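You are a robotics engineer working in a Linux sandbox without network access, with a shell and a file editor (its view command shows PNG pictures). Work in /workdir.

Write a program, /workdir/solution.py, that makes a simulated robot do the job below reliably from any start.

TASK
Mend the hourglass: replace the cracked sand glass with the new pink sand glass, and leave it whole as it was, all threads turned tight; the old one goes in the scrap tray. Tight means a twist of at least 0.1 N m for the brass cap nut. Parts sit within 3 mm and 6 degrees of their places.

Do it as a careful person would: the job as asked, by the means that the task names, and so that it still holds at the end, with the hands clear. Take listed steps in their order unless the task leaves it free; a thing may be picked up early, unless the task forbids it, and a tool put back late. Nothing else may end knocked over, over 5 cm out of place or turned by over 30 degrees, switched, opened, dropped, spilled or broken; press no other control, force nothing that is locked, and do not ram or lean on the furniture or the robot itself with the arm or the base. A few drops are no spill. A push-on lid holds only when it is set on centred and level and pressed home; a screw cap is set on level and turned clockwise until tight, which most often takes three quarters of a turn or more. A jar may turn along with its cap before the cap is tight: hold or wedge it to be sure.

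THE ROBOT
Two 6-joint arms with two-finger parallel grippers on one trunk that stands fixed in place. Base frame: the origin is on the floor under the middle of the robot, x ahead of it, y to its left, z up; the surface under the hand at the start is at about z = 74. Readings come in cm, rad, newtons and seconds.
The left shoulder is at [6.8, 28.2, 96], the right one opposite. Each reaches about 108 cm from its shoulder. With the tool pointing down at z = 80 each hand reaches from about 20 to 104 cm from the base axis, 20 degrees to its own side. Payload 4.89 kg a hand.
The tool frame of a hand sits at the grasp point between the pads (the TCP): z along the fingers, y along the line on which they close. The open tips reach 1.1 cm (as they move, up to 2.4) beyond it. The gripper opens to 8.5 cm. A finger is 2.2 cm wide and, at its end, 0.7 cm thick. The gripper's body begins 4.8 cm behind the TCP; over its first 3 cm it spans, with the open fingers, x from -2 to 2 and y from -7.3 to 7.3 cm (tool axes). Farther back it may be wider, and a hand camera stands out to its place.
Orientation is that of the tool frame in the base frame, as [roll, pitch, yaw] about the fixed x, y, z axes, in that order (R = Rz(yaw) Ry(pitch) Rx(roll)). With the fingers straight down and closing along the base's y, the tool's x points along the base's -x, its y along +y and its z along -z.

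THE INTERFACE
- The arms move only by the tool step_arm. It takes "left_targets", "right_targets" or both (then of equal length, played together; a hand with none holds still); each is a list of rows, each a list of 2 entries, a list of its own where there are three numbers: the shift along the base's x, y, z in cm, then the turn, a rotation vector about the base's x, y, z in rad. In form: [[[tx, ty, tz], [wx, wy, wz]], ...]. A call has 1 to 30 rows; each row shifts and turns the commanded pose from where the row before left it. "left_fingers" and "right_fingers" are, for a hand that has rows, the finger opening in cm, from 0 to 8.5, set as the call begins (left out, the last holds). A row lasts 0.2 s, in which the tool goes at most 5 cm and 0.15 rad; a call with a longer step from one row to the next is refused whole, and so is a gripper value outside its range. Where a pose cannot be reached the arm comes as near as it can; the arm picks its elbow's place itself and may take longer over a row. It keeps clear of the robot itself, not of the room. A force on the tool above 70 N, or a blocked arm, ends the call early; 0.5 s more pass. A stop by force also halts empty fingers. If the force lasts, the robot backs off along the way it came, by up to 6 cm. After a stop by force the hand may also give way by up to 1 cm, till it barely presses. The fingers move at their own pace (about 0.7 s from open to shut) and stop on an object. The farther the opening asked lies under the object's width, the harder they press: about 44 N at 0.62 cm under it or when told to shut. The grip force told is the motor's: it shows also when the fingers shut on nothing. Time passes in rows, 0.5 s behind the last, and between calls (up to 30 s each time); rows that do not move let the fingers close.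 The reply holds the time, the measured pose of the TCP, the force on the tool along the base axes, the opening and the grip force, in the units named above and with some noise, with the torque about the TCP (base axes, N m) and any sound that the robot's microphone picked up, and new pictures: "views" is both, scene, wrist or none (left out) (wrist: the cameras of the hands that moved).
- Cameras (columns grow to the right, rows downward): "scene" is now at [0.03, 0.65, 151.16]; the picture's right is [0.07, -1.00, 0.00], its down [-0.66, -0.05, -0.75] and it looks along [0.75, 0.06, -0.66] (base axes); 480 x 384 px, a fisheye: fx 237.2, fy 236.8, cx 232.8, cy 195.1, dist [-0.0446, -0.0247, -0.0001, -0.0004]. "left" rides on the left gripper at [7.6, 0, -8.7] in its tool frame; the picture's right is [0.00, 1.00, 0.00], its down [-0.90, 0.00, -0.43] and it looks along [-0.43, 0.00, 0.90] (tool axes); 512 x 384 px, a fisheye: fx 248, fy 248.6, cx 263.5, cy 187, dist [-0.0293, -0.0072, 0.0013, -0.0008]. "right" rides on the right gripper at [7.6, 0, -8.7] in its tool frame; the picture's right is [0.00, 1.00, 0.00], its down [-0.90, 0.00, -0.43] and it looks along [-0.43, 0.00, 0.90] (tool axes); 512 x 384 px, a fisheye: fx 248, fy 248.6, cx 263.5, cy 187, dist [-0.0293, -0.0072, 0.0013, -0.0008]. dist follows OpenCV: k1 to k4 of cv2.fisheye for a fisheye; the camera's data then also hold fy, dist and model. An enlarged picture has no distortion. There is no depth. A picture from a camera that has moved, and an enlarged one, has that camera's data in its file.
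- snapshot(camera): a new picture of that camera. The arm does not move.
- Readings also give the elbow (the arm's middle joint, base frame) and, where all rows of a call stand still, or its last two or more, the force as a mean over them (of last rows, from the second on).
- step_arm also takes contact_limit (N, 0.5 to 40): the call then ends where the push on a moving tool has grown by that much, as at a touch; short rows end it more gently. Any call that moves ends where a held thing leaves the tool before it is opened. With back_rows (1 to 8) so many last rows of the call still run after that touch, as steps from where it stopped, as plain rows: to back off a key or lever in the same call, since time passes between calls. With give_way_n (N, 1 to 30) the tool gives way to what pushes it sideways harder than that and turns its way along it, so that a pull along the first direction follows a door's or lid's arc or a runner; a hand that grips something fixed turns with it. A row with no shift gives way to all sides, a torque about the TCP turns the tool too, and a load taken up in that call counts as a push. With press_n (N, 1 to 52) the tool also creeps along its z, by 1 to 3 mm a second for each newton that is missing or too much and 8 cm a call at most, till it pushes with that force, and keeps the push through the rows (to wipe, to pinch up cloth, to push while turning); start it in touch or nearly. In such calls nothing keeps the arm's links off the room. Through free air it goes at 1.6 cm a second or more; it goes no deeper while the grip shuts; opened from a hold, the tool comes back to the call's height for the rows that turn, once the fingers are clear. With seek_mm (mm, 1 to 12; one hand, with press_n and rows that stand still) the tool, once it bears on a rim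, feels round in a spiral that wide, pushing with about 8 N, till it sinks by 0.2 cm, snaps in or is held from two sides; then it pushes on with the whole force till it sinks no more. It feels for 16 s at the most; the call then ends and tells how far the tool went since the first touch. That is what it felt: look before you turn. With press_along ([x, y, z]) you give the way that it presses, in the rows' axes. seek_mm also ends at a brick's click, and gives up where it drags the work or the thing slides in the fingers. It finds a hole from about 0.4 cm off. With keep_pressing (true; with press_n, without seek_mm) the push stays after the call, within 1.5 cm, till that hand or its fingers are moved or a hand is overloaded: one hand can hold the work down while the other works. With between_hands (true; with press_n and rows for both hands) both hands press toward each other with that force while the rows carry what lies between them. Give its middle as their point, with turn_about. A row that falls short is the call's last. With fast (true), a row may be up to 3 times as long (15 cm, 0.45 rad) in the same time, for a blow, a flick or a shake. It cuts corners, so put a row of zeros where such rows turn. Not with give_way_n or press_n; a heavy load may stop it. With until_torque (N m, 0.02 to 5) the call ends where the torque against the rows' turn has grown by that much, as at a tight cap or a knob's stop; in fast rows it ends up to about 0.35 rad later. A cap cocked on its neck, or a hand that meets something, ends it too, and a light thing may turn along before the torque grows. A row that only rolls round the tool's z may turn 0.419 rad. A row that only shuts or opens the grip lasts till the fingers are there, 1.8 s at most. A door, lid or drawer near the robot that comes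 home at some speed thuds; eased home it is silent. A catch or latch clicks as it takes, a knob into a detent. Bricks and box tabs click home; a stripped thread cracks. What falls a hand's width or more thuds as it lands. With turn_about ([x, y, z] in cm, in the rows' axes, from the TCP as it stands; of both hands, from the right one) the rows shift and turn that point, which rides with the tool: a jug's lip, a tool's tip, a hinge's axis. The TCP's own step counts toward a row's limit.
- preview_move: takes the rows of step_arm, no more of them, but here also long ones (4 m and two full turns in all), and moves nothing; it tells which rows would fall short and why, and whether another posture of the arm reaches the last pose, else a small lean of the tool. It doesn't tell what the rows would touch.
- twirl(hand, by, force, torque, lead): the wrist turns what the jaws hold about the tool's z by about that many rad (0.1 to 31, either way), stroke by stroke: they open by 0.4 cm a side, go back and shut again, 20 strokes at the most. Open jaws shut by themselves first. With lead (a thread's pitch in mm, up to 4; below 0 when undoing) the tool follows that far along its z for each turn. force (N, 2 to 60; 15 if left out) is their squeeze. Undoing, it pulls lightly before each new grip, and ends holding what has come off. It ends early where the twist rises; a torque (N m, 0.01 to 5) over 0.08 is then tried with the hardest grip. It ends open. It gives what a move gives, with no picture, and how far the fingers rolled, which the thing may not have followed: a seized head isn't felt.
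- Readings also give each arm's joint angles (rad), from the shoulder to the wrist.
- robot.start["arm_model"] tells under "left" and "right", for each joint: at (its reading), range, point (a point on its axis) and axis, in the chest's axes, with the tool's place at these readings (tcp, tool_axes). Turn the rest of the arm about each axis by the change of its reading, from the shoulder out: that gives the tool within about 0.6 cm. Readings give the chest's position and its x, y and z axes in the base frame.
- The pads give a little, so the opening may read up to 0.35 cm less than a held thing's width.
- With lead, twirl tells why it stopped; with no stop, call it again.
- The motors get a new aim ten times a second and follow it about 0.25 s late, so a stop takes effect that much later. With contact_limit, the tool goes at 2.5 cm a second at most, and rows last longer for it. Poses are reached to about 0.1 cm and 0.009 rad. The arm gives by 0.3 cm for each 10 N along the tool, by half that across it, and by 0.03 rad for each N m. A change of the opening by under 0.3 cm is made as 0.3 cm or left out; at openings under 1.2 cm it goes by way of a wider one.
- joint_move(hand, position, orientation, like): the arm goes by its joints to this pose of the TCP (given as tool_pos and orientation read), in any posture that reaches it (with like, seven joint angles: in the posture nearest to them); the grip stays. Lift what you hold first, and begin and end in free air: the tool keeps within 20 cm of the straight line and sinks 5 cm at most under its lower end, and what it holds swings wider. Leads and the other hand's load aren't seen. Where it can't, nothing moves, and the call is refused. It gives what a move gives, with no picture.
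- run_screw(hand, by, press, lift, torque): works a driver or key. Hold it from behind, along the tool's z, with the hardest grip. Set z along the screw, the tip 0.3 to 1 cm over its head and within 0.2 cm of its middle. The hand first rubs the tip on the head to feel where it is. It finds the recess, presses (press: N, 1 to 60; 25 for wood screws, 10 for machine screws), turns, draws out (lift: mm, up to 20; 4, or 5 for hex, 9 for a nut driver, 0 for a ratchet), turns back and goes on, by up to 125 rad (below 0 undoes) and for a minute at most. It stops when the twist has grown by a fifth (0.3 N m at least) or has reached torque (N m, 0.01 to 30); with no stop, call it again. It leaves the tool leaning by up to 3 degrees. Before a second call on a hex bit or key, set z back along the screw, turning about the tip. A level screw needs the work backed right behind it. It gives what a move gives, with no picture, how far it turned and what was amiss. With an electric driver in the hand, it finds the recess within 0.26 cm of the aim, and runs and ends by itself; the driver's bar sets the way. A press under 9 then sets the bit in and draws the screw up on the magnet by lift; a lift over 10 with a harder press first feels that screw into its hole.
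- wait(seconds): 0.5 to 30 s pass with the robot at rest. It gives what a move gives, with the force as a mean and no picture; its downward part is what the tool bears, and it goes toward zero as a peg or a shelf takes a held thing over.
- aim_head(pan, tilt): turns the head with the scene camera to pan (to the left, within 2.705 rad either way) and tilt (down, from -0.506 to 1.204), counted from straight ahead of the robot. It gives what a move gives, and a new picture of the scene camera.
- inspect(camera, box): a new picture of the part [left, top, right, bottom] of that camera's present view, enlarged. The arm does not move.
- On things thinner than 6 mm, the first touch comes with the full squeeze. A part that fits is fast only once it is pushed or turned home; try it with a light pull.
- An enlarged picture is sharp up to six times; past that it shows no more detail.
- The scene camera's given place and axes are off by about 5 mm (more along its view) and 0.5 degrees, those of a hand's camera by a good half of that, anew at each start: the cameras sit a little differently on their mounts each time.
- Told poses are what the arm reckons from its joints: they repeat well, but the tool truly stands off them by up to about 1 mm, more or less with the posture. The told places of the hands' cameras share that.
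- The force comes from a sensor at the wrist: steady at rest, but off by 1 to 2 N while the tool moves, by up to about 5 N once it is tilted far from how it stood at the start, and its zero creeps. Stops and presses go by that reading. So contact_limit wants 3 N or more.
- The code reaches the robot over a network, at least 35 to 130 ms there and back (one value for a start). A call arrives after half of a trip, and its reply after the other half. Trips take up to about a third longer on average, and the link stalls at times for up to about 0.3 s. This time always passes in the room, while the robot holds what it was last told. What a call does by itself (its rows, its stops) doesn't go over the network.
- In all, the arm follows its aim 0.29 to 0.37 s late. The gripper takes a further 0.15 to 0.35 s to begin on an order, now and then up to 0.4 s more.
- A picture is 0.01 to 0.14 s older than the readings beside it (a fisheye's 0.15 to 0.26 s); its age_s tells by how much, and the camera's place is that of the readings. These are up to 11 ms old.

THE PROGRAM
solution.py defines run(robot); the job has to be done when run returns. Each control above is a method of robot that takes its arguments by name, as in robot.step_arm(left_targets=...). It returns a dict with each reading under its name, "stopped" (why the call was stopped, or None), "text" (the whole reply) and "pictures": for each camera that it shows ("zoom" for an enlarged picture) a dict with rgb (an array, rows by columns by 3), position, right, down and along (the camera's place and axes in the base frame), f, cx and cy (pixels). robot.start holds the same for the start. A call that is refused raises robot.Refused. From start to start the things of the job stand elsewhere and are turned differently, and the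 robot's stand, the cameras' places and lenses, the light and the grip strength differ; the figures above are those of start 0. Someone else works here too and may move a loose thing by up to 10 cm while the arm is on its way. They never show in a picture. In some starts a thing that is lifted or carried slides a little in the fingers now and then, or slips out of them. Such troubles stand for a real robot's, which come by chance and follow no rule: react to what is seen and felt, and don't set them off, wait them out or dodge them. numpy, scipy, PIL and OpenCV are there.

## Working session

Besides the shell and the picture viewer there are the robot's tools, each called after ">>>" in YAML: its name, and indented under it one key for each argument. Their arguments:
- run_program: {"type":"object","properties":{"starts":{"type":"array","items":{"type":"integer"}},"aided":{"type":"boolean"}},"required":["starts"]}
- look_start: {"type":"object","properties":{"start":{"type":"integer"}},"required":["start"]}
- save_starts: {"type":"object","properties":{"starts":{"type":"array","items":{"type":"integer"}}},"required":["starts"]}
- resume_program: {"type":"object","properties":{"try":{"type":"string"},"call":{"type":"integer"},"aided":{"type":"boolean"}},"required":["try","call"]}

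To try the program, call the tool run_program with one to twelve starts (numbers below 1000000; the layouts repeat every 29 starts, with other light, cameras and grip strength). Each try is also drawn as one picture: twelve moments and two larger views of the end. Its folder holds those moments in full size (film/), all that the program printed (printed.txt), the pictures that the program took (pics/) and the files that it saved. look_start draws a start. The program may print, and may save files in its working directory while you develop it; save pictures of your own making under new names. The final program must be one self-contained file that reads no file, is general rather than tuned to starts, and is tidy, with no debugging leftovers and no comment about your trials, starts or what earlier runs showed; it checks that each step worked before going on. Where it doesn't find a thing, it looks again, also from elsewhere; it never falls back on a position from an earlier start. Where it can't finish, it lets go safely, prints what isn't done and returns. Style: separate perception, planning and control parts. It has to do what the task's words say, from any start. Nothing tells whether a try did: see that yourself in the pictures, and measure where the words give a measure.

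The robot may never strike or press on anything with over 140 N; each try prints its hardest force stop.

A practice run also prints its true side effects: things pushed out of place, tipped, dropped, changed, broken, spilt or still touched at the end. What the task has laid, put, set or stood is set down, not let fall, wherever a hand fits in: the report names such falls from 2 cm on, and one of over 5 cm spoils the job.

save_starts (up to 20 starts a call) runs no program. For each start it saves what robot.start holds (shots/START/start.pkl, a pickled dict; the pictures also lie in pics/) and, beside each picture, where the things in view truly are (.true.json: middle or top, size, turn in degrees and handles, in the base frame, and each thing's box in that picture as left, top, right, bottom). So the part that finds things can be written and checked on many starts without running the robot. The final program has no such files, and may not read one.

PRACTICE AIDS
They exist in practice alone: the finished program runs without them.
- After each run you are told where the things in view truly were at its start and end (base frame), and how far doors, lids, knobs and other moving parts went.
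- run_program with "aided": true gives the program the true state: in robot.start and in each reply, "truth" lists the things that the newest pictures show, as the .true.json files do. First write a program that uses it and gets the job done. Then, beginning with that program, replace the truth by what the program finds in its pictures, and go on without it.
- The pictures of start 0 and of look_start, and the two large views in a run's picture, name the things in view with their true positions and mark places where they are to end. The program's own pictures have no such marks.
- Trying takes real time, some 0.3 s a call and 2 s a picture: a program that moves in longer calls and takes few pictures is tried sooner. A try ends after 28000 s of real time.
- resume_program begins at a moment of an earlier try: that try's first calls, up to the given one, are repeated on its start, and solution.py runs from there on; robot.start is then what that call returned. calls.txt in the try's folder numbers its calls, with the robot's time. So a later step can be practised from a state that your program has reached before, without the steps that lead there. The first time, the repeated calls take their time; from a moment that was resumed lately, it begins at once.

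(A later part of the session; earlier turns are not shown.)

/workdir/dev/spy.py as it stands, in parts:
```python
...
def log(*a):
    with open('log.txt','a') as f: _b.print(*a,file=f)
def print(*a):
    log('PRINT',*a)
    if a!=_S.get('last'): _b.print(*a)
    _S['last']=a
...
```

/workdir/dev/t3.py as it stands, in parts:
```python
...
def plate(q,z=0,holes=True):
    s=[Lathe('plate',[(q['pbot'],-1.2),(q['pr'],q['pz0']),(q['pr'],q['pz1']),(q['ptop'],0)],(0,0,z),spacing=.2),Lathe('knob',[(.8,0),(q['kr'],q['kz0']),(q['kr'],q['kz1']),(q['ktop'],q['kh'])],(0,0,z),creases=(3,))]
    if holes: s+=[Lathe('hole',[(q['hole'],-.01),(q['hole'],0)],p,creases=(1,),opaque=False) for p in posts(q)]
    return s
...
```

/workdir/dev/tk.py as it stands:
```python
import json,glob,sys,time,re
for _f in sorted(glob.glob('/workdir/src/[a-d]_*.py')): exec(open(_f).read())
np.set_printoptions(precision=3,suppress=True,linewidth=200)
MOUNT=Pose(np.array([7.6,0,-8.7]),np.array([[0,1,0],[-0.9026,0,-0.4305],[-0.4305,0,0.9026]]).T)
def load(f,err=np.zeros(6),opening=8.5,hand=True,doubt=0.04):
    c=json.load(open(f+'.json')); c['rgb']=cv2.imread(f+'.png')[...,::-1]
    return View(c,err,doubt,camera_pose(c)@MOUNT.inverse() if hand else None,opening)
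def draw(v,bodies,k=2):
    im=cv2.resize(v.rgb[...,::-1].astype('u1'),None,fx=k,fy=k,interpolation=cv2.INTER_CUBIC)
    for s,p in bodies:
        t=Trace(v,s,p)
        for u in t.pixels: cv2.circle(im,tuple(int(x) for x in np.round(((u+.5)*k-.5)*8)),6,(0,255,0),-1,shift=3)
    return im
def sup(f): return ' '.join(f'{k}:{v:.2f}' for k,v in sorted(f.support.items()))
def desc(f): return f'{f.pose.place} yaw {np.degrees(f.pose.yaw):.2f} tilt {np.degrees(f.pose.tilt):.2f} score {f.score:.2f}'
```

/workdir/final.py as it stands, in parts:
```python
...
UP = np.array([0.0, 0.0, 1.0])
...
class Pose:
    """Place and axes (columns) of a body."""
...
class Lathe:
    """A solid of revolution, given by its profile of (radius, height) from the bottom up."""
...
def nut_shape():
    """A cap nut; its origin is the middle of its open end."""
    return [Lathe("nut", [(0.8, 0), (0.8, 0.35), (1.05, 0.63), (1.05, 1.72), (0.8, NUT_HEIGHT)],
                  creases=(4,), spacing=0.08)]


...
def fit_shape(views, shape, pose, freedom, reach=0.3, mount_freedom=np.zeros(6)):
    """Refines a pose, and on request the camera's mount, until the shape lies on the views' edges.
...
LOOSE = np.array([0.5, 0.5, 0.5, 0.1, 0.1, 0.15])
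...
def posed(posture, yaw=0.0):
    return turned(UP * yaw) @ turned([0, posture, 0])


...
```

```bash
cd /workdir && cat > dev/seg.sh <<'E'
#!/bin/bash
# seg.sh RUN from to [n]
awk -v a="$2" -v b="$3" '$0~a{f=1} f&&$0~b{exit} f' runs/$1/log.txt | awk '!/FIT/ || ($0 ~ /s=0\.[4-9]/)' | grep -v -E "preview|ZOOM" | sed -E 's/frame \[[^|]*\| pink[^|]*\| plate[^|]*\|//; s/\| cracked.*//; s/err= //; s/ Mz=[-0-9.]*//; s/ nut:[0-9.]*$//; s/stopped in row/row/' | awk '!/^   T / || $0!=t {print} /^   T /{t=$0}' | cut -c1-165 | head -${4:-70}
E
chmod +x dev/seg.sh; dev/seg.sh 045_start107 "== STEP drop 4" "== STEP drop 5" 48; echo ...; dev/seg.sh 045_start107 "== STEP drop 8" "== STEP screw" 75
```

```text
== STEP drop 4 2230.0
[570] travel.cross.go l t=2234.3 p=[71.29, 10.11, 99.05] tilt=[-536. -177.] q6=-2.723 F=[-2.5, 2.5, -3.4] w=3.78 g=0.0  
[571] travel.cross.go l t=2239.3 p=[61.07, 2.51, 99.04] tilt=[4. 2.] q6=0.424 F=[-1.9, 0.8, 0.0] w=3.2 g=0.1  
[572] find.travel.go l t=2240.8 p=[61.0, 2.54, 96.97] tilt=[-5. -4.] q6=0.421 F=[-2.1, 0.8, 0.2] w=3.2 g=0.0  
   T  nut [66.6, 8.2, 91.2] 161.0 0 | nut [45.1, 11.4, 1.0] 48.0 90 | nut [68.6, 10.4, 75.0] 115.0 90 
   NUTHEIGHT None
== STEP drop 4 2240.8
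[576] travel.cross.go l t=2252.6 p=[60.99, 2.55, 99.11] tilt=[-5. -4.] q6=0.421 F=[-2.4, 0.8, -0.3] w=3.2 g=0.1  
[577] travel.cross.go l t=2254.2 p=[62.53, 13.98, 110.01] tilt=[ 1. -2.] q6=-0.213 F=[-2.1, 0.7, -0.1] w=8.46 g=0.0  
   FIT nut [68.63 10.75 74.04] yaw 177.5 tilt 0.0 d=[ 0.03 -0.01 -0.  ] s=0.43 w=8.46
   FIT nut [69.52 10.98 75.09] yaw -157.4 tilt 90.0 d=[ 0.1   0.05 -0.  ] s=0.73 w=8.46
   FIT nut [67.68 10.21 75.09] yaw 22.5 tilt 90.0 d=[0.1  0.04 0.  ] s=0.59 w=8.46
   FIT nut [68.76 10.66 76.04] yaw -2.5 tilt 180.0 d=[ 0.15 -0.1  -0.  ] s=0.55 w=8.46
   FIT nut [68.4  10.86 74.74] yaw 177.5 tilt 0.0 d=[-0. -0. -0.] s=0.43 w=8.46
   FIT nut [69.31 11.07 75.79] yaw -157.3 tilt 90.0 d=[ 0.08  0.04 -0.  ] s=0.73 w=8.46
   FIT nut [67.47 10.3  75.79] yaw 22.6 tilt 90.0 d=[0.09 0.03 0.  ] s=0.59 w=8.46
   FIT nut [68.54 10.77 76.74] yaw -2.5 tilt 180.0 d=[ 0.13 -0.09 -0.  ] s=0.55 w=8.46
   FIT nut [69.56 11.02 75.09] yaw -156.0 tilt 90.0 d=[0.04 0.04 0.  ] s=0.45 w=8.46
[582] travel.cross.go l t=2261.9 p=[69.42, 10.87, 98.91] tilt=[-270. -125.] q6=-2.539 F=[-1.8, 1.5, -1.0] w=3.16 g=0.1  
[583] find.travel.go l t=2267.6 p=[69.29, 10.92, 86.48] tilt=[-270. -125.] q6=-2.539 F=[-2.4, 0.9, -1.3] w=3.16 g=0.0  
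[584] find.travel.go l t=2270.5 p=[69.41, 10.99, 81.9] tilt=[-271. -118.] q6=-2.529 F=[-1.9, 1.5, -0.7] w=3.16 g=0.1 STOP row 6 (left hand): the force on the tool ch
TB travel < find < pick_up < fetch < <lambda> < st
PRINT Trouble in 'drop 4': something is in the hand's way.
[585] rec.free_fingers.set_fingers l t=2271.8 p=[69.41, 10.99, 81.9] tilt=[-271. -118.] q6=-2.529 F=[-2.6, 0.7, -1.3] w=3.63 g=0.1  
== STEP drop 4 2271.8
[587] travel.cross.go l t=2273.7 p=[69.42, 11.02, 95.45] tilt=[-269. -118.] q6=-2.529 F=[-2.2, 0.9, -1.8] w=3.63 g=0.0  
[588] travel.cross.go l t=2275.0 p=[69.69, 11.06, 95.58] tilt=[-507. -236.] q6=-2.646 F=[-2.3, 2.0, -2.9] w=3.16 g=0.0  
[589] find.travel.go l t=2279.4 p=[69.86, 11.12, 86.5] tilt=[-516. -233.] q6=-2.653 F=[-1.7, 1.9, -2.7] w=3.16 g=0.1  
[590] find.travel.go l t=2282.1 p=[69.75, 11.15, 81.49] tilt=[-517. -232.] q6=-2.653 F=[-2.2, 2.1, -2.6] w=3.16 g=0.1  
   FIT nut [69.75 10.91 75.07] yaw 24.3 tilt 90.0 d=[ 0.19 -0.11 -0.02] s=0.50 w=3.16
[594] pick_up.take.go l t=2285.2 p=[69.95, 11.03, 81.49] tilt=[-517. -224.] q6=-2.646 F=[-2.0, 2.3, -2.5] w=3.63 g=0.0  
[595] pick_up.take.go l t=2287.7 p=[69.99, 11.01, 76.95] tilt=[-517. -230.] q6=-2.653 F=[-2.0, 1.9, -2.9] w=3.63 g=0.0  
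[596] take.close_on.set_fingers l t=2289.1 p=[69.99, 11.02, 76.96] tilt=[-515. -235.] q6=-2.646 F=[-1.6, 2.0, -2.9] w=1.99 g=8.7  
[597] pick_up.rise.go l t=2290.8 p=[69.96, 11.04, 78.53] tilt=[-515. -235.] q6=-2.646 F=[-1.7, 2.3, -4.3] w=1.99 g=8.8  
   T  nut [66.6, 8.2, 91.2] 161.0 0 | nut [45.1, 11.4, 1.0] 48.0 90 | nut [68.6, 10.4, 76.6] 115.0 90 
   FIT nut [69.67 10.83 76.55] yaw -155.6 tilt 89.8 d=[-0.05 -0.1  -0.11] s=0.63 w=1.99
   FIT nut [69.67 10.83 76.54] yaw -155.6 tilt 89.8 d=[-0.05 -0.1  -0.12] s=0.63 w=1.99
   HOLD cap nut shift [-0.15 -0.01  0.19] turn [-0.12 -0.25 -0.15] at [-0.27 -0.01  2.54]
[601] travel.cross.go l t=2294.9 p=[69.92, 11.02, 96.25] tilt=[-515. -235.] q6=-2.646 F=[-1.7, 2.0, -3.4] w=1.99 g=8.5  
[602] travel.cross.go l t=2299.1 p=[54.43, 38.23, 96.3] tilt=[ 521. -211.] q6=-0.716 F=[-0.5, -1.4, 0.2] w=1.99 g=8.6  
[603] set_down.travel.go l t=2305.1 p=[54.49, 38.1, 83.24] tilt=[ 521. -212.] q6=-0.712 F=[-0.6, -0.7, 0.7] w=1.99 g=9.1  
[604] set_down.travel.go l t=2307.8 p=[54.43, 38.12, 78.28] tilt=[ 520. -215.] q6=-0.705 F=[-0.5, -0.7, 1.0] w=1.99 g=8.5  
   T  nut [66.6, 8.2, 91.2] 161.0 0 | nut [45.1, 11.4, 1.0] 48.0 90 | nut [55.7, 37.5, 76.3] -112.0 90 
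   FIT nut [54.91 37.92 76.29] yaw -90.1 tilt 89.9 d=[ 0.03 -0.   -0.04] s=0.68 w=1.99
   FIT nut [54.91 37.92 76.29] yaw -88.3 tilt 89.9 d=[ 0.04 -0.   -0.04] s=0.68 w=1.99
   HOLD cap nut shift [-0.02  0.    0.05] turn [-0.11 -0.02 -0.27] at [-0.29 -0.01  2.6 ]
[607] turn_over.set_down.go l t=2310.0 p=[54.45, 38.22, 77.86] tilt=[ 519. -211.] q6=-0.717 F=[-1.1, -0.7, 1.2] w=1.99 g=8.7  
[608] set_down.lower.go l t=2312.6 p=[54.38, 38.21, 77.0] tilt=[ 519. -211.] q6=-0.717 F=[-0.5, -0.9, 1.4] w=1.99 g=8.7 STOP row 10 (left hand): the force on the too
...
== STEP drop 8 3641.2
[1440] travel.cross.go l t=3645.6 p=[63.44, 16.62, 99.04] tilt=[ -68. -565.] q6=-1.759 F=[-0.7, 0.9, -1.7] w=3.82 g=0.0  
[1441] travel.cross.go l t=3649.0 p=[61.03, 2.59, 99.01] tilt=[ 2. -4.] q6=0.424 F=[-3.4, 1.3, 0.0] w=3.24 g=0.1  
[1442] find.travel.go l t=3650.5 p=[60.96, 2.59, 96.97] tilt=[-5. -6.] q6=0.422 F=[-3.3, 0.8, 0.6] w=3.24 g=0.0  
   T  nut [66.6, 8.2, 91.2] 161.0 0 | nut [45.1, 11.4, 1.0] 48.0 90 | nut [63.2, 14.0, 75.2] 135.0 57 
   NUTHEIGHT None
== STEP drop 8 3650.5
[1446] travel.cross.go l t=3661.6 p=[60.94, 2.57, 99.07] tilt=[-5. -6.] q6=0.422 F=[-2.8, 1.1, -0.4] w=3.24 g=0.1  
[1447] travel.cross.go l t=3663.6 p=[55.19, 19.45, 110.01] tilt=[2. 3.] q6=-0.255 F=[-3.2, 1.3, -0.6] w=8.5 g=0.1  
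   FIT nut [63.32 14.27 74.04] yaw -118.1 tilt 0.0 d=[ 0.18 -0.19  0.  ] s=0.45 w=8.5
   FIT nut [62.91 15.08 75.09] yaw 111.7 tilt 90.0 d=[-0.07  0.1  -0.  ] s=0.74 w=8.5
   FIT nut [63.66 13.23 75.09] yaw -67.9 tilt 90.0 d=[-0.09  0.1  -0.  ] s=0.46 w=8.5
   FIT nut [63.4  14.2  76.04] yaw 61.9 tilt 180.0 d=[-0.03  0.03  0.  ] s=0.57 w=8.5
   FIT nut [63.09 14.39 74.74] yaw -118.1 tilt 0.0 d=[0.11 0.   0.  ] s=0.44 w=8.5
   FIT nut [62.66 15.21 75.79] yaw 111.7 tilt 90.0 d=[-0.15  0.01 -0.  ] s=0.70 w=8.5
   FIT nut [63.41 13.36 75.79] yaw -67.7 tilt 90.0 d=[-0.17  0.   -0.  ] s=0.45 w=8.5
   FIT nut [63.18 14.32 76.74] yaw 61.9 tilt 180.0 d=[-0.09 -0.07 -0.  ] s=0.53 w=8.5
   FIT nut [62.98 15.1  75.09] yaw 111.4 tilt 90.0 d=[0.07 0.02 0.  ] s=0.49 w=8.5
   FIT nut [62.98 15.1  75.09] yaw 111.8 tilt 90.0 d=[-0.01  0.02  0.  ] s=0.48 w=8.5
[1452] travel.cross.go l t=3670.4 p=[63.25, 15.02, 99.04] tilt=[  35. -297.] q6=-1.335 F=[-1.1, 1.6, -0.1] w=3.24 g=0.0  
[1453] find.travel.go l t=3676.2 p=[63.28, 15.04, 86.48] tilt=[  35. -297.] q6=-1.335 F=[-1.9, 1.0, 0.5] w=3.24 g=0.1  
[1454] find.travel.go l t=3679.0 p=[63.29, 15.0, 81.41] tilt=[  37. -288.] q6=-1.321 F=[-1.6, 1.0, -0.2] w=3.24 g=0.2  
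[1457] travel.cross.go l t=3686.8 p=[63.22, 14.98, 98.97] tilt=[  38. -288.] q6=-1.319 F=[-1.6, 1.1, -0.5] w=3.24 g=0.1  
[1458] travel.cross.go l t=3689.1 p=[55.38, 17.88, 110.03] tilt=[-2. -8.] q6=-0.248 F=[-2.5, 1.0, 0.1] w=8.5 g=0.0  
   T  nut [66.6, 8.2, 91.2] 161.0 0 | nut [45.1, 11.4, 1.0] 48.0 90 | nut [63.4, 13.9, 75.0] -175.0 90 
   FIT nut [63.55 14.13 74.04] yaw 21.6 tilt 0.0 d=[ 0.12 -0.15  0.  ] s=0.46 w=8.5
   FIT nut [63.45 15.05 75.09] yaw 91.2 tilt 90.0 d=[0.03 0.16 0.  ] s=0.72 w=8.5
   FIT nut [63.48 13.07 75.09] yaw -90.2 tilt 90.0 d=[ 0.06  0.19 -0.  ] s=0.46 w=8.5
   FIT nut [63.58 14.07 76.04] yaw -158.4 tilt 180.0 d=[ 0.16  0.08 -0.  ] s=0.51 w=8.5
   FIT nut [63.31 14.22 74.74] yaw 21.6 tilt 0.0 d=[ 0.08  0.12 -0.  ] s=0.45 w=8.5
   FIT nut [63.21 15.15 75.79] yaw 91.2 tilt 90.0 d=[-0.02  0.15 -0.  ] s=0.73 w=8.5
   FIT nut [63.25 13.17 75.79] yaw -90.1 tilt 90.0 d=[ 0.02  0.16 -0.  ] s=0.44 w=8.5
   FIT nut [63.29 14.15 76.74] yaw -158.4 tilt 180.0 d=[ 0.06  0.05 -0.  ] s=0.48 w=8.5
[1461] travel.cross.go l t=3694.1 p=[55.3, 10.13, 110.01] tilt=[-2.  5.] q6=0.785 F=[-2.9, 1.6, 0.4] w=8.5 g=0.0  
[1464] travel.cross.go l t=3698.9 p=[61.53, 22.77, 110.09] tilt=[-6. -4.] q6=-1.25 F=[-3.2, 0.7, -0.3] w=8.5 g=0.0  
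   FIT nut [63.54 14.22 74.04] yaw 21.6 tilt 0.0 d=[ 0.01 -0.17  0.  ] s=0.49 w=8.5
   FIT nut [63.5  15.16 75.09] yaw 90.9 tilt 90.0 d=[-0.02  0.17 -0.  ] s=0.69 w=8.5
   FIT nut [63.56 13.13 75.09] yaw -89.6 tilt 90.0 d=[ 0.03  0.15 -0.  ] s=0.42 w=8.5
   FIT nut [63.57 14.11 76.04] yaw -158.4 tilt 180.0 d=[ 0.05  0.03 -0.  ] s=0.66 w=8.5
   FIT nut [63.5  14.47 74.74] yaw 21.6 tilt 0.0 d=[-0.04  0.05 -0.  ] s=0.51 w=8.5
   FIT nut [63.44 15.41 75.79] yaw -89.0 tilt 90.0 d=[-0.11  0.08 -0.  ] s=0.59 w=8.5
   FIT nut [63.53 14.37 76.74] yaw -158.4 tilt 180.0 d=[-0.01 -0.05 -0.  ] s=0.64 w=8.5
[1467] travel.cross.go l t=3706.3 p=[63.16, 4.88, 110.06] tilt=[-6.  2.] q6=1.927 F=[-2.8, 1.8, 0.1] w=8.5 g=0.0  
[1470] travel.cross.go l t=3711.4 p=[63.18, 4.89, 110.07] tilt=[2. 5.] q6=0.005 F=[-3.0, 1.7, 0.4] w=8.5 g=0.1  
[1471] travel.cross.go l t=3715.1 p=[70.43, 19.74, 110.05] tilt=[1. 2.] q6=-2.323 F=[-3.0, 0.7, 0.7] w=8.5 g=0.0  
   FIT nut [63.67 14.18 74.04] yaw 21.6 tilt 0.0 d=[-0.15  0.1   0.  ] s=0.51 w=8.5
   FIT nut [63.66 15.11 75.09] yaw 91.0 tilt 90.0 d=[ 0.13  0.12 -0.  ] s=0.64 w=8.5
   FIT nut [63.71 14.16 76.04] yaw -158.4 tilt 180.0 d=[-0.11  0.08 -0.  ] s=0.55 w=8.5
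   FIT nut [63.85 14.31 74.74] yaw 21.6 tilt 0.0 d=[-0.07  0.13 -0.  ] s=0.50 w=8.5
   FIT nut [63.84 15.3  75.79] yaw -88.7 tilt 90.0 d=[ 0.2  0.2 -0. ] s=0.55 w=8.5
   FIT nut [63.92 14.31 76.74] yaw -158.4 tilt 180.0 d=[-0.01  0.13 -0.  ] s=0.54 w=8.5
[1474] travel.cross.go l t=3721.1 p=[64.36, 4.91, 110.09] tilt=[1. 6.] q6=-0.192 F=[-2.3, 2.1, 0.6] w=8.5 g=0.0  
[1477] travel.cross.go l t=3724.3 p=[63.49, 22.88, 110.0] tilt=[ 5. -8.] q6=-0.223 F=[-2.7, 1.1, 0.4] w=8.5 g=0.0  
   FIT nut [62.56 14.44 75.09] yaw -11.3 tilt 90.0 d=[-0.07  0.15 -0.  ] s=0.48 w=8.5
   FIT nut [64.49 14.02 75.09] yaw 169.2 tilt 90.0 d=[-0.1   0.11 -0.  ] s=0.42 w=8.5
   FIT nut [63.51 14.02 76.04] yaw -158.4 tilt 180.0 d=[-0.01  0.25 -0.  ] s=0.53 w=8.5
   FIT nut [63.12 15.25 75.79] yaw 100.6 tilt 90.0 d=[ 0.06  0.25 -0.  ] s=0.62 w=8.5
   FIT nut [63.46 13.3  75.79] yaw 101.0 tilt 90.0 d=[ 0.    0.27 -0.  ] s=0.45 w=8.5
   FIT nut [63.39 14.2  76.74] yaw -158.4 tilt 180.0 d=[-0.18  0.1  -0.  ] s=0.51 w=8.5
[1482] travel.cross.go l t=3730.6 p=[65.37, -13.73, 109.98] tilt=[2. 3.] q6=-0.168 F=[-3.4, 1.6, 0.0] w=8.5 g=0.0  
[1485] travel.cross.go l t=3736.7 p=[63.03, 40.21, 110.0] tilt=[-2.  0.] q6=-0.243 F=[-3.1, 0.8, 0.1] w=8.5 g=0.1  
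[1495] travel.cross.go l t=3743.8 p=[56.91, -21.19, 109.99] tilt=[2. 4.] q6=-0.161 F=[-2.8, 2.1, 0.6] w=8.5 g=0.1  
[1498] travel.cross.go l t=3749.2 p=[46.03, 38.01, 109.97] tilt=[-0. -7.] q6=-0.248 F=[-3.0, 0.7, -0.1] w=8.5 g=0.1  
   FIT nut [63.83  7.61 91.16] yaw -78.3 tilt 90.0 d=[-0.09 -0.11 -0.13] s=0.43 w=0.0
   FIT nut [62.06 14.65 74.15] yaw 21.6 tilt 0.0 d=[0.09 0.01 0.11] s=0.60 w=0.0
   FIT nut [62.57 15.7  75.01] yaw -101.9 tilt 90.0 d=[-0.12 -0.11 -0.08] s=0.54 w=0.0
   FIT nut [62.29 13.7  75.06] yaw 78.5 tilt 90.0 d=[-0.01 -0.15 -0.03] s=0.64 w=0.0
   FIT nut [62.17 14.72 76.17] yaw -158.4 tilt 180.0 d=[0.19 0.09 0.13] s=0.56 w=0.0
   FIT nut [61.49 14.5  74.83] yaw 21.6 tilt 0.0 d=[0.06 0.02 0.09] s=0.61 w=0.0
   FIT nut [61.42 15.62 75.92] yaw -78.9 tilt 90.0 d=[ 0.23 -0.04  0.13] s=0.56 w=0.0
   FIT nut [61.84 13.61 75.94] yaw 100.9 tilt 90.0 d=[ 0.26 -0.09  0.15] s=0.47 w=0.0
   FIT nut [61.6  14.59 76.85] yaw -158.4 tilt 180.0 d=[0.17 0.1  0.11] s=0.56 w=0.0
[1503] travel.cross.go l t=3755.5 p=[61.06, 15.39, 98.97] tilt=[ 101. -276.] q6=-1.068 F=[-1.8, 0.7, 0.9] w=3.24 g=0.1  
[1504] find.travel.go l t=3761.2 p=[61.16, 15.44, 86.56] tilt=[ 103. -279.] q6=-1.068 F=[-1.7, 0.7, 0.6] w=3.24 g=0.0  
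[1505] find.travel.go l t=3764.0 p=[61.21, 15.39, 81.53] tilt=[ 107. -278.] q6=-1.077 F=[-1.3, 0.7, 0.9] w=3.24 g=0.1  
```

```bash
cd /workdir && grep -n -A14 "^\[1456\]" runs/045_start107/log.txt | cut -c1-150 | grep -v "   T "; python - <<'E'
import json,glob,numpy as np
# find pics by camera position
for f in sorted(glob.glob('/workdir/runs/045_start107/pics/*_zoom.json'),key=lambda f:int(f.split('/')[-1].split('_')[0])):
    c=json.load(open(f)); p=np.array(c['position'])
    if p[2]<90 and p[1]>20 and 58<p[0]<66 and int(f.split('/')[-1].split('_')[0])>1900: print(f,p)
E
```

```text
2561:[1456] view_round.look.enlarge ZOOM {'camera': 'left', 'box': [216, 133, 306, 223]}
2563-   FIT nut [62.98 15.05 75.09] yaw 111.5 tilt 90.0 d=[ 0.   -0.05 -0.  ] s=0.13 err= w=3.24 nut:0.13
2564-   FIT nut [63.39 14.01 74.04] yaw 21.6 tilt 0.0 d=[-0.   -0.01  0.  ] s=0.20 err= w=3.24 nut:0.20
2565-   FIT nut [63.28 14.75 75.09] yaw 99.5 tilt 90.0 d=[ 0.03  0.01 -0.  ] s=0.26 err= w=3.24 nut:0.26
2566-   FIT nut [63.61 12.78 75.09] yaw 100.1 tilt 90.0 d=[-0.02 -0.   -0.  ] s=0.22 err= w=3.24 nut:0.22
2567-   FIT nut [63.45 13.74 76.04] yaw -158.4 tilt 180.0 d=[-0.01  0.03 -0.  ] s=0.26 err= w=3.24 nut:0.26
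2568-   FIT nut [63.44 13.88 73.87] yaw 21.6 tilt 0.8 d=[ 0.04 -0.13 -0.17] s=0.20 err= w=3.24 nut:0.20
2569-[1457] travel.cross.go l t=3686.8 p=[63.22, 14.98, 98.97] tilt=[  38. -288.] q6=-1.319 F=[-1.6, 1.1, -0.5] Mz=0.08 w=3.24 g=0.1  
2570-[1458] travel.cross.go l t=3689.1 p=[55.38, 17.88, 110.03] tilt=[-2. -8.] q6=-0.248 F=[-2.5, 1.0, 0.1] Mz=0.02 w=8.5 g=0.0  
2571-[1460] view_round.look.enlarge ZOOM {'camera': 'left', 'box': [140, 25, 386, 270]}
2573-   FIT nut [57.43 13.11 90.24] yaw 21.6 tilt 0.0 d=[ 0.14  0.09 -0.  ] s=0.20 err= w=8.5 nut:0.20
2574-   FIT nut [58.24 13.67 91.29] yaw 33.1 tilt 90.0 d=[ 0.14 -0.02 -0.  ] s=0.32 err= w=8.5 nut:0.32
2575-   FIT nut [56.57 12.59 91.29] yaw -146.7 tilt 90.0 d=[ 0.13  0.01 -0.  ] s=0.26 err= w=8.5 nut:0.26
/workdir/runs/045_start107/pics/2069_zoom.json [60.77 35.61 87.97]
/workdir/runs/045_start107/pics/2076_zoom.json [64.69 33.91 89.45]
/workdir/runs/045_start107/pics/2095_zoom.json [63.02 34.47 86.78]
/workdir/runs/045_start107/pics/2101_zoom.json [63.26 34.54 89.89]
/workdir/runs/045_start107/pics/2116_zoom.json [60.09 35.91 89.23]
/workdir/runs/045_start107/pics/2163_zoom.json [64.08 25.51 89.19]
/workdir/runs/045_start107/pics/2171_zoom.json [64.01 25.46 86.19]
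/workdir/runs/045_start107/pics/2198_zoom.json [60.05 35.87 89.25]
/workdir/runs/045_start107/pics/2246_zoom.json [62.13 24.71 87.46]
/workdir/runs/045_start107/pics/2305_zoom.json [63.32 24.76 87.35]
/workdir/runs/045_start107/pics/2316_zoom.json [65.83 26.23 84.44]
/workdir/runs/045_start107/pics/2325_zoom.json [65.87 26.33 81.42]
/workdir/runs/045_start107/pics/2342_zoom.json [59.55 37.89 89.91]
/workdir/runs/045_start107/pics/2359_zoom.json [60.68 35.7  88.34]
/workdir/runs/045_start107/pics/2366_zoom.json [64.62 33.98 89.51]
/workdir/runs/045_start107/pics/2385_zoom.json [63.17 34.54 86.63]
/workdir/runs/045_start107/pics/2391_zoom.json [63.11 34.71 89.82]
/workdir/runs/045_start107/pics/2407_zoom.json [59.9  35.97 89.18]
```

```bash
cd /workdir && python - <<'E'
import json,glob,numpy as np,cv2
fs=sorted(glob.glob('/workdir/runs/045_start107/pics/*_zoom.json'),key=lambda f:int(f.split('/')[-1].split('_')[0]))
L=[l for l in open('/workdir/runs/045_start107/log.txt') if ' ZOOM ' in l]
print(len(fs),len(L))
idx={int(l[1:l.index(']')]):f for l,f in zip(L,fs[len(fs)-len(L):])}
ims=[]
for k in (1449,1450,1456,1460,269,273,278,579,580,592):
    if k in idx:
        im=cv2.resize(cv2.imread(idx[k][:-5]+'.png'),(400,400)); cv2.putText(im,str(k),(5,20),0,0.7,(0,255,0),2); ims.append(im); print(k,idx[k])
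while len(ims)%4: ims.append(ims[0]*0)
cv2.imwrite('/tmp/a.png',np.vstack([np.hstack(ims[i:i+4]) for i in range(0,len(ims),4)]))
E
```

```text
380 380
1449 /workdir/runs/045_start107/pics/2239_zoom.json
1450 /workdir/runs/045_start107/pics/2240_zoom.json
1456 /workdir/runs/045_start107/pics/2246_zoom.json
1460 /workdir/runs/045_start107/pics/2251_zoom.json
269 /workdir/runs/045_start107/pics/1053_zoom.json
273 /workdir/runs/045_start107/pics/1058_zoom.json
278 /workdir/runs/045_start107/pics/1063_zoom.json
579 /workdir/runs/045_start107/pics/1365_zoom.json
580 /workdir/runs/045_start107/pics/1366_zoom.json
592 /workdir/runs/045_start107/pics/1378_zoom.json
```

View /tmp/a.png

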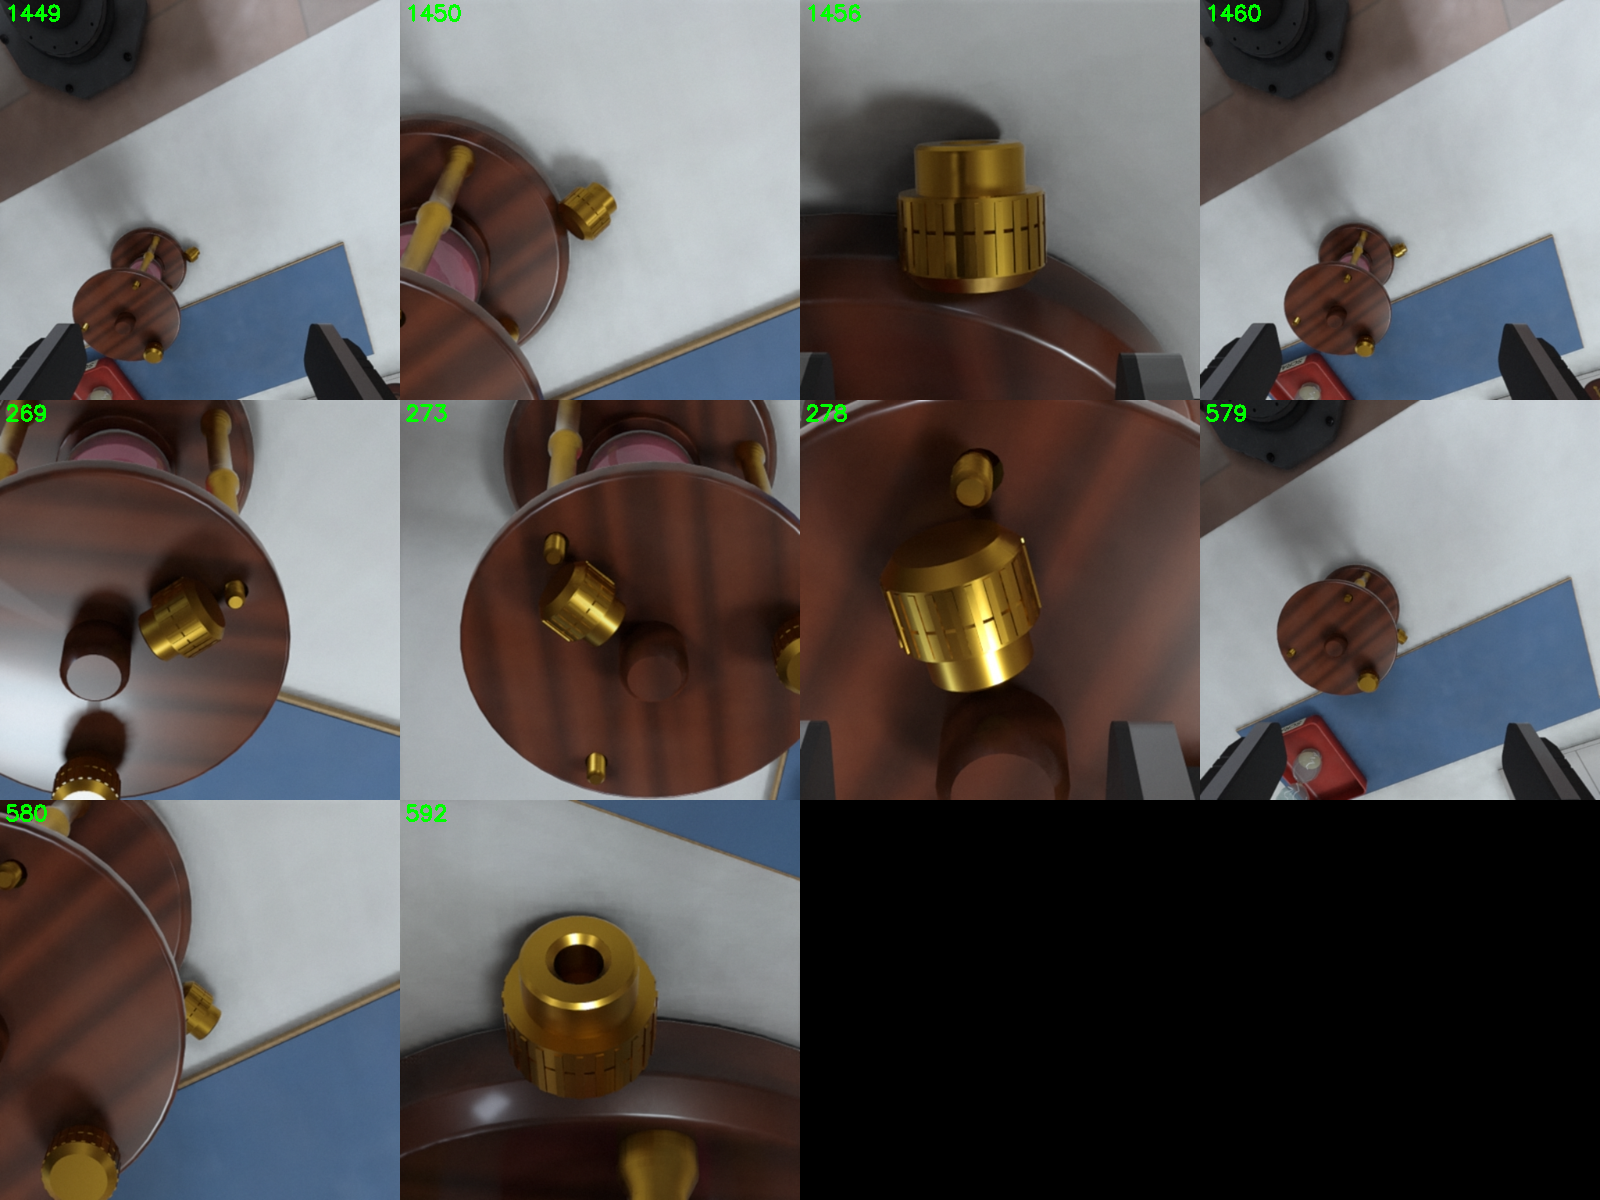

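```bash
cd /workdir && cat > dev/n1.py <<'E'
exec(open('/workdir/dev/tk.py').read())
import pickle
e=pickle.load(open('runs/041_start107/state_11.pkl','rb'))['hands']['left'][0]
R='runs/045_start107/pics/'
def shape(neck=0.62,rn=0.8,cre=(0,2,4),rb=1.05,top=1.72,rt=0.8):
    return [Lathe("nut",[(rn,0),(rn,neck),(rb,neck+0.01),(rb,top),(rt,2.0)],creases=cre,spacing=0.08)]
cases=[(2246,[63.3,14.1,75.2],[1.0,1.3],-1.2),(1063,[59.8,9.1,91.29],[1.57],2.55),(1378,[68.75,10.5,75.09],[1.57],-2.7),(1058,[59.8,9.1,91.29],[1.57],2.55)]
ims=[];P=[]
for k,c,tilts,yaw in cases:
    v=load(R+f'{k}_zoom',e,3.2); S=shape()
    fits=[fit_shape([v],S,Pose(np.array(c)-posed(t,yaw+dy)@UP*1.0,posed(t,yaw+dy)),LOOSE*[1,1,1,2,2,2],0.4) for t in tilts for dy in (-0.3,0,0.3)]
    f=max(fits,key=lambda f:f.score); print(k,desc(f),f.points,'old',fit_shape([v],nut_shape(),f.pose,LOOSE,0.2).score); P.append((v,f.pose))
    ims.append(cv2.resize(draw(v,[(S,f.pose)],2),(700,700)))
cv2.imwrite('/tmp/a.png',np.vstack([np.hstack(ims[:2]),np.hstack(ims[2:])]))
for kw in [dict(neck=n) for n in (0.5,0.56,0.62,0.68,0.74,0.8)]+[dict(rn=r) for r in (0.74,0.77,0.83)]+[dict(cre=c) for c in ((4,),(0,4),(2,4),(0,2,3,4))]+[dict(top=t) for t in (1.68,1.76,1.8)]:
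    print(kw,[round(float(fit_shape([v],shape(**kw),p,LOOSE,0.15).score),2) for v,p in P])
E
python dev/n1.py
```

```text
2246 [63.232 14.812 74.575] yaw -74.51 tilt 56.43 score 0.45 201 old 0.3948187024594143
1063 [60.723  8.446 91.152] yaw -32.72 tilt 90.22 score 0.44 183 old 0.4403352707793522
1378 [69.695 10.886 75.016] yaw -155.37 tilt 89.92 score 0.55 201 old 0.5571251987496553
1058 [60.697  8.639 91.293] yaw -43.15 tilt 90.09 score 0.43 183 old 0.45201792586352907
{'neck': 0.5} [0.29, 0.36, 0.41, 0.38]
{'neck': 0.56} [0.27, 0.37, 0.45, 0.39]
{'neck': 0.62} [0.45, 0.44, 0.55, 0.43]
{'neck': 0.68} [0.33, 0.37, 0.46, 0.42]
{'neck': 0.74} [0.3, 0.37, 0.45, 0.4]
{'neck': 0.8} [0.29, 0.37, 0.44, 0.4]
{'rn': 0.74} [0.4, 0.36, 0.4, 0.4]
{'rn': 0.77} [0.43, 0.35, 0.46, 0.41]
{'rn': 0.83} [0.39, 0.42, 0.39, 0.44]
{'cre': (4,)} [0.51, 0.44, 0.56, 0.43]
{'cre': (0, 4)} [0.49, 0.44, 0.58, 0.43]
{'cre': (2, 4)} [0.49, 0.44, 0.54, 0.43]
{'cre': (0, 2, 3, 4)} [0.4, 0.4, 0.55, 0.39]
{'top': 1.68} [0.45, 0.44, 0.5, 0.43]
{'top': 1.76} [0.46, 0.46, 0.54, 0.42]
{'top': 1.8} [0.43, 0.45, 0.5, 0.4]
```

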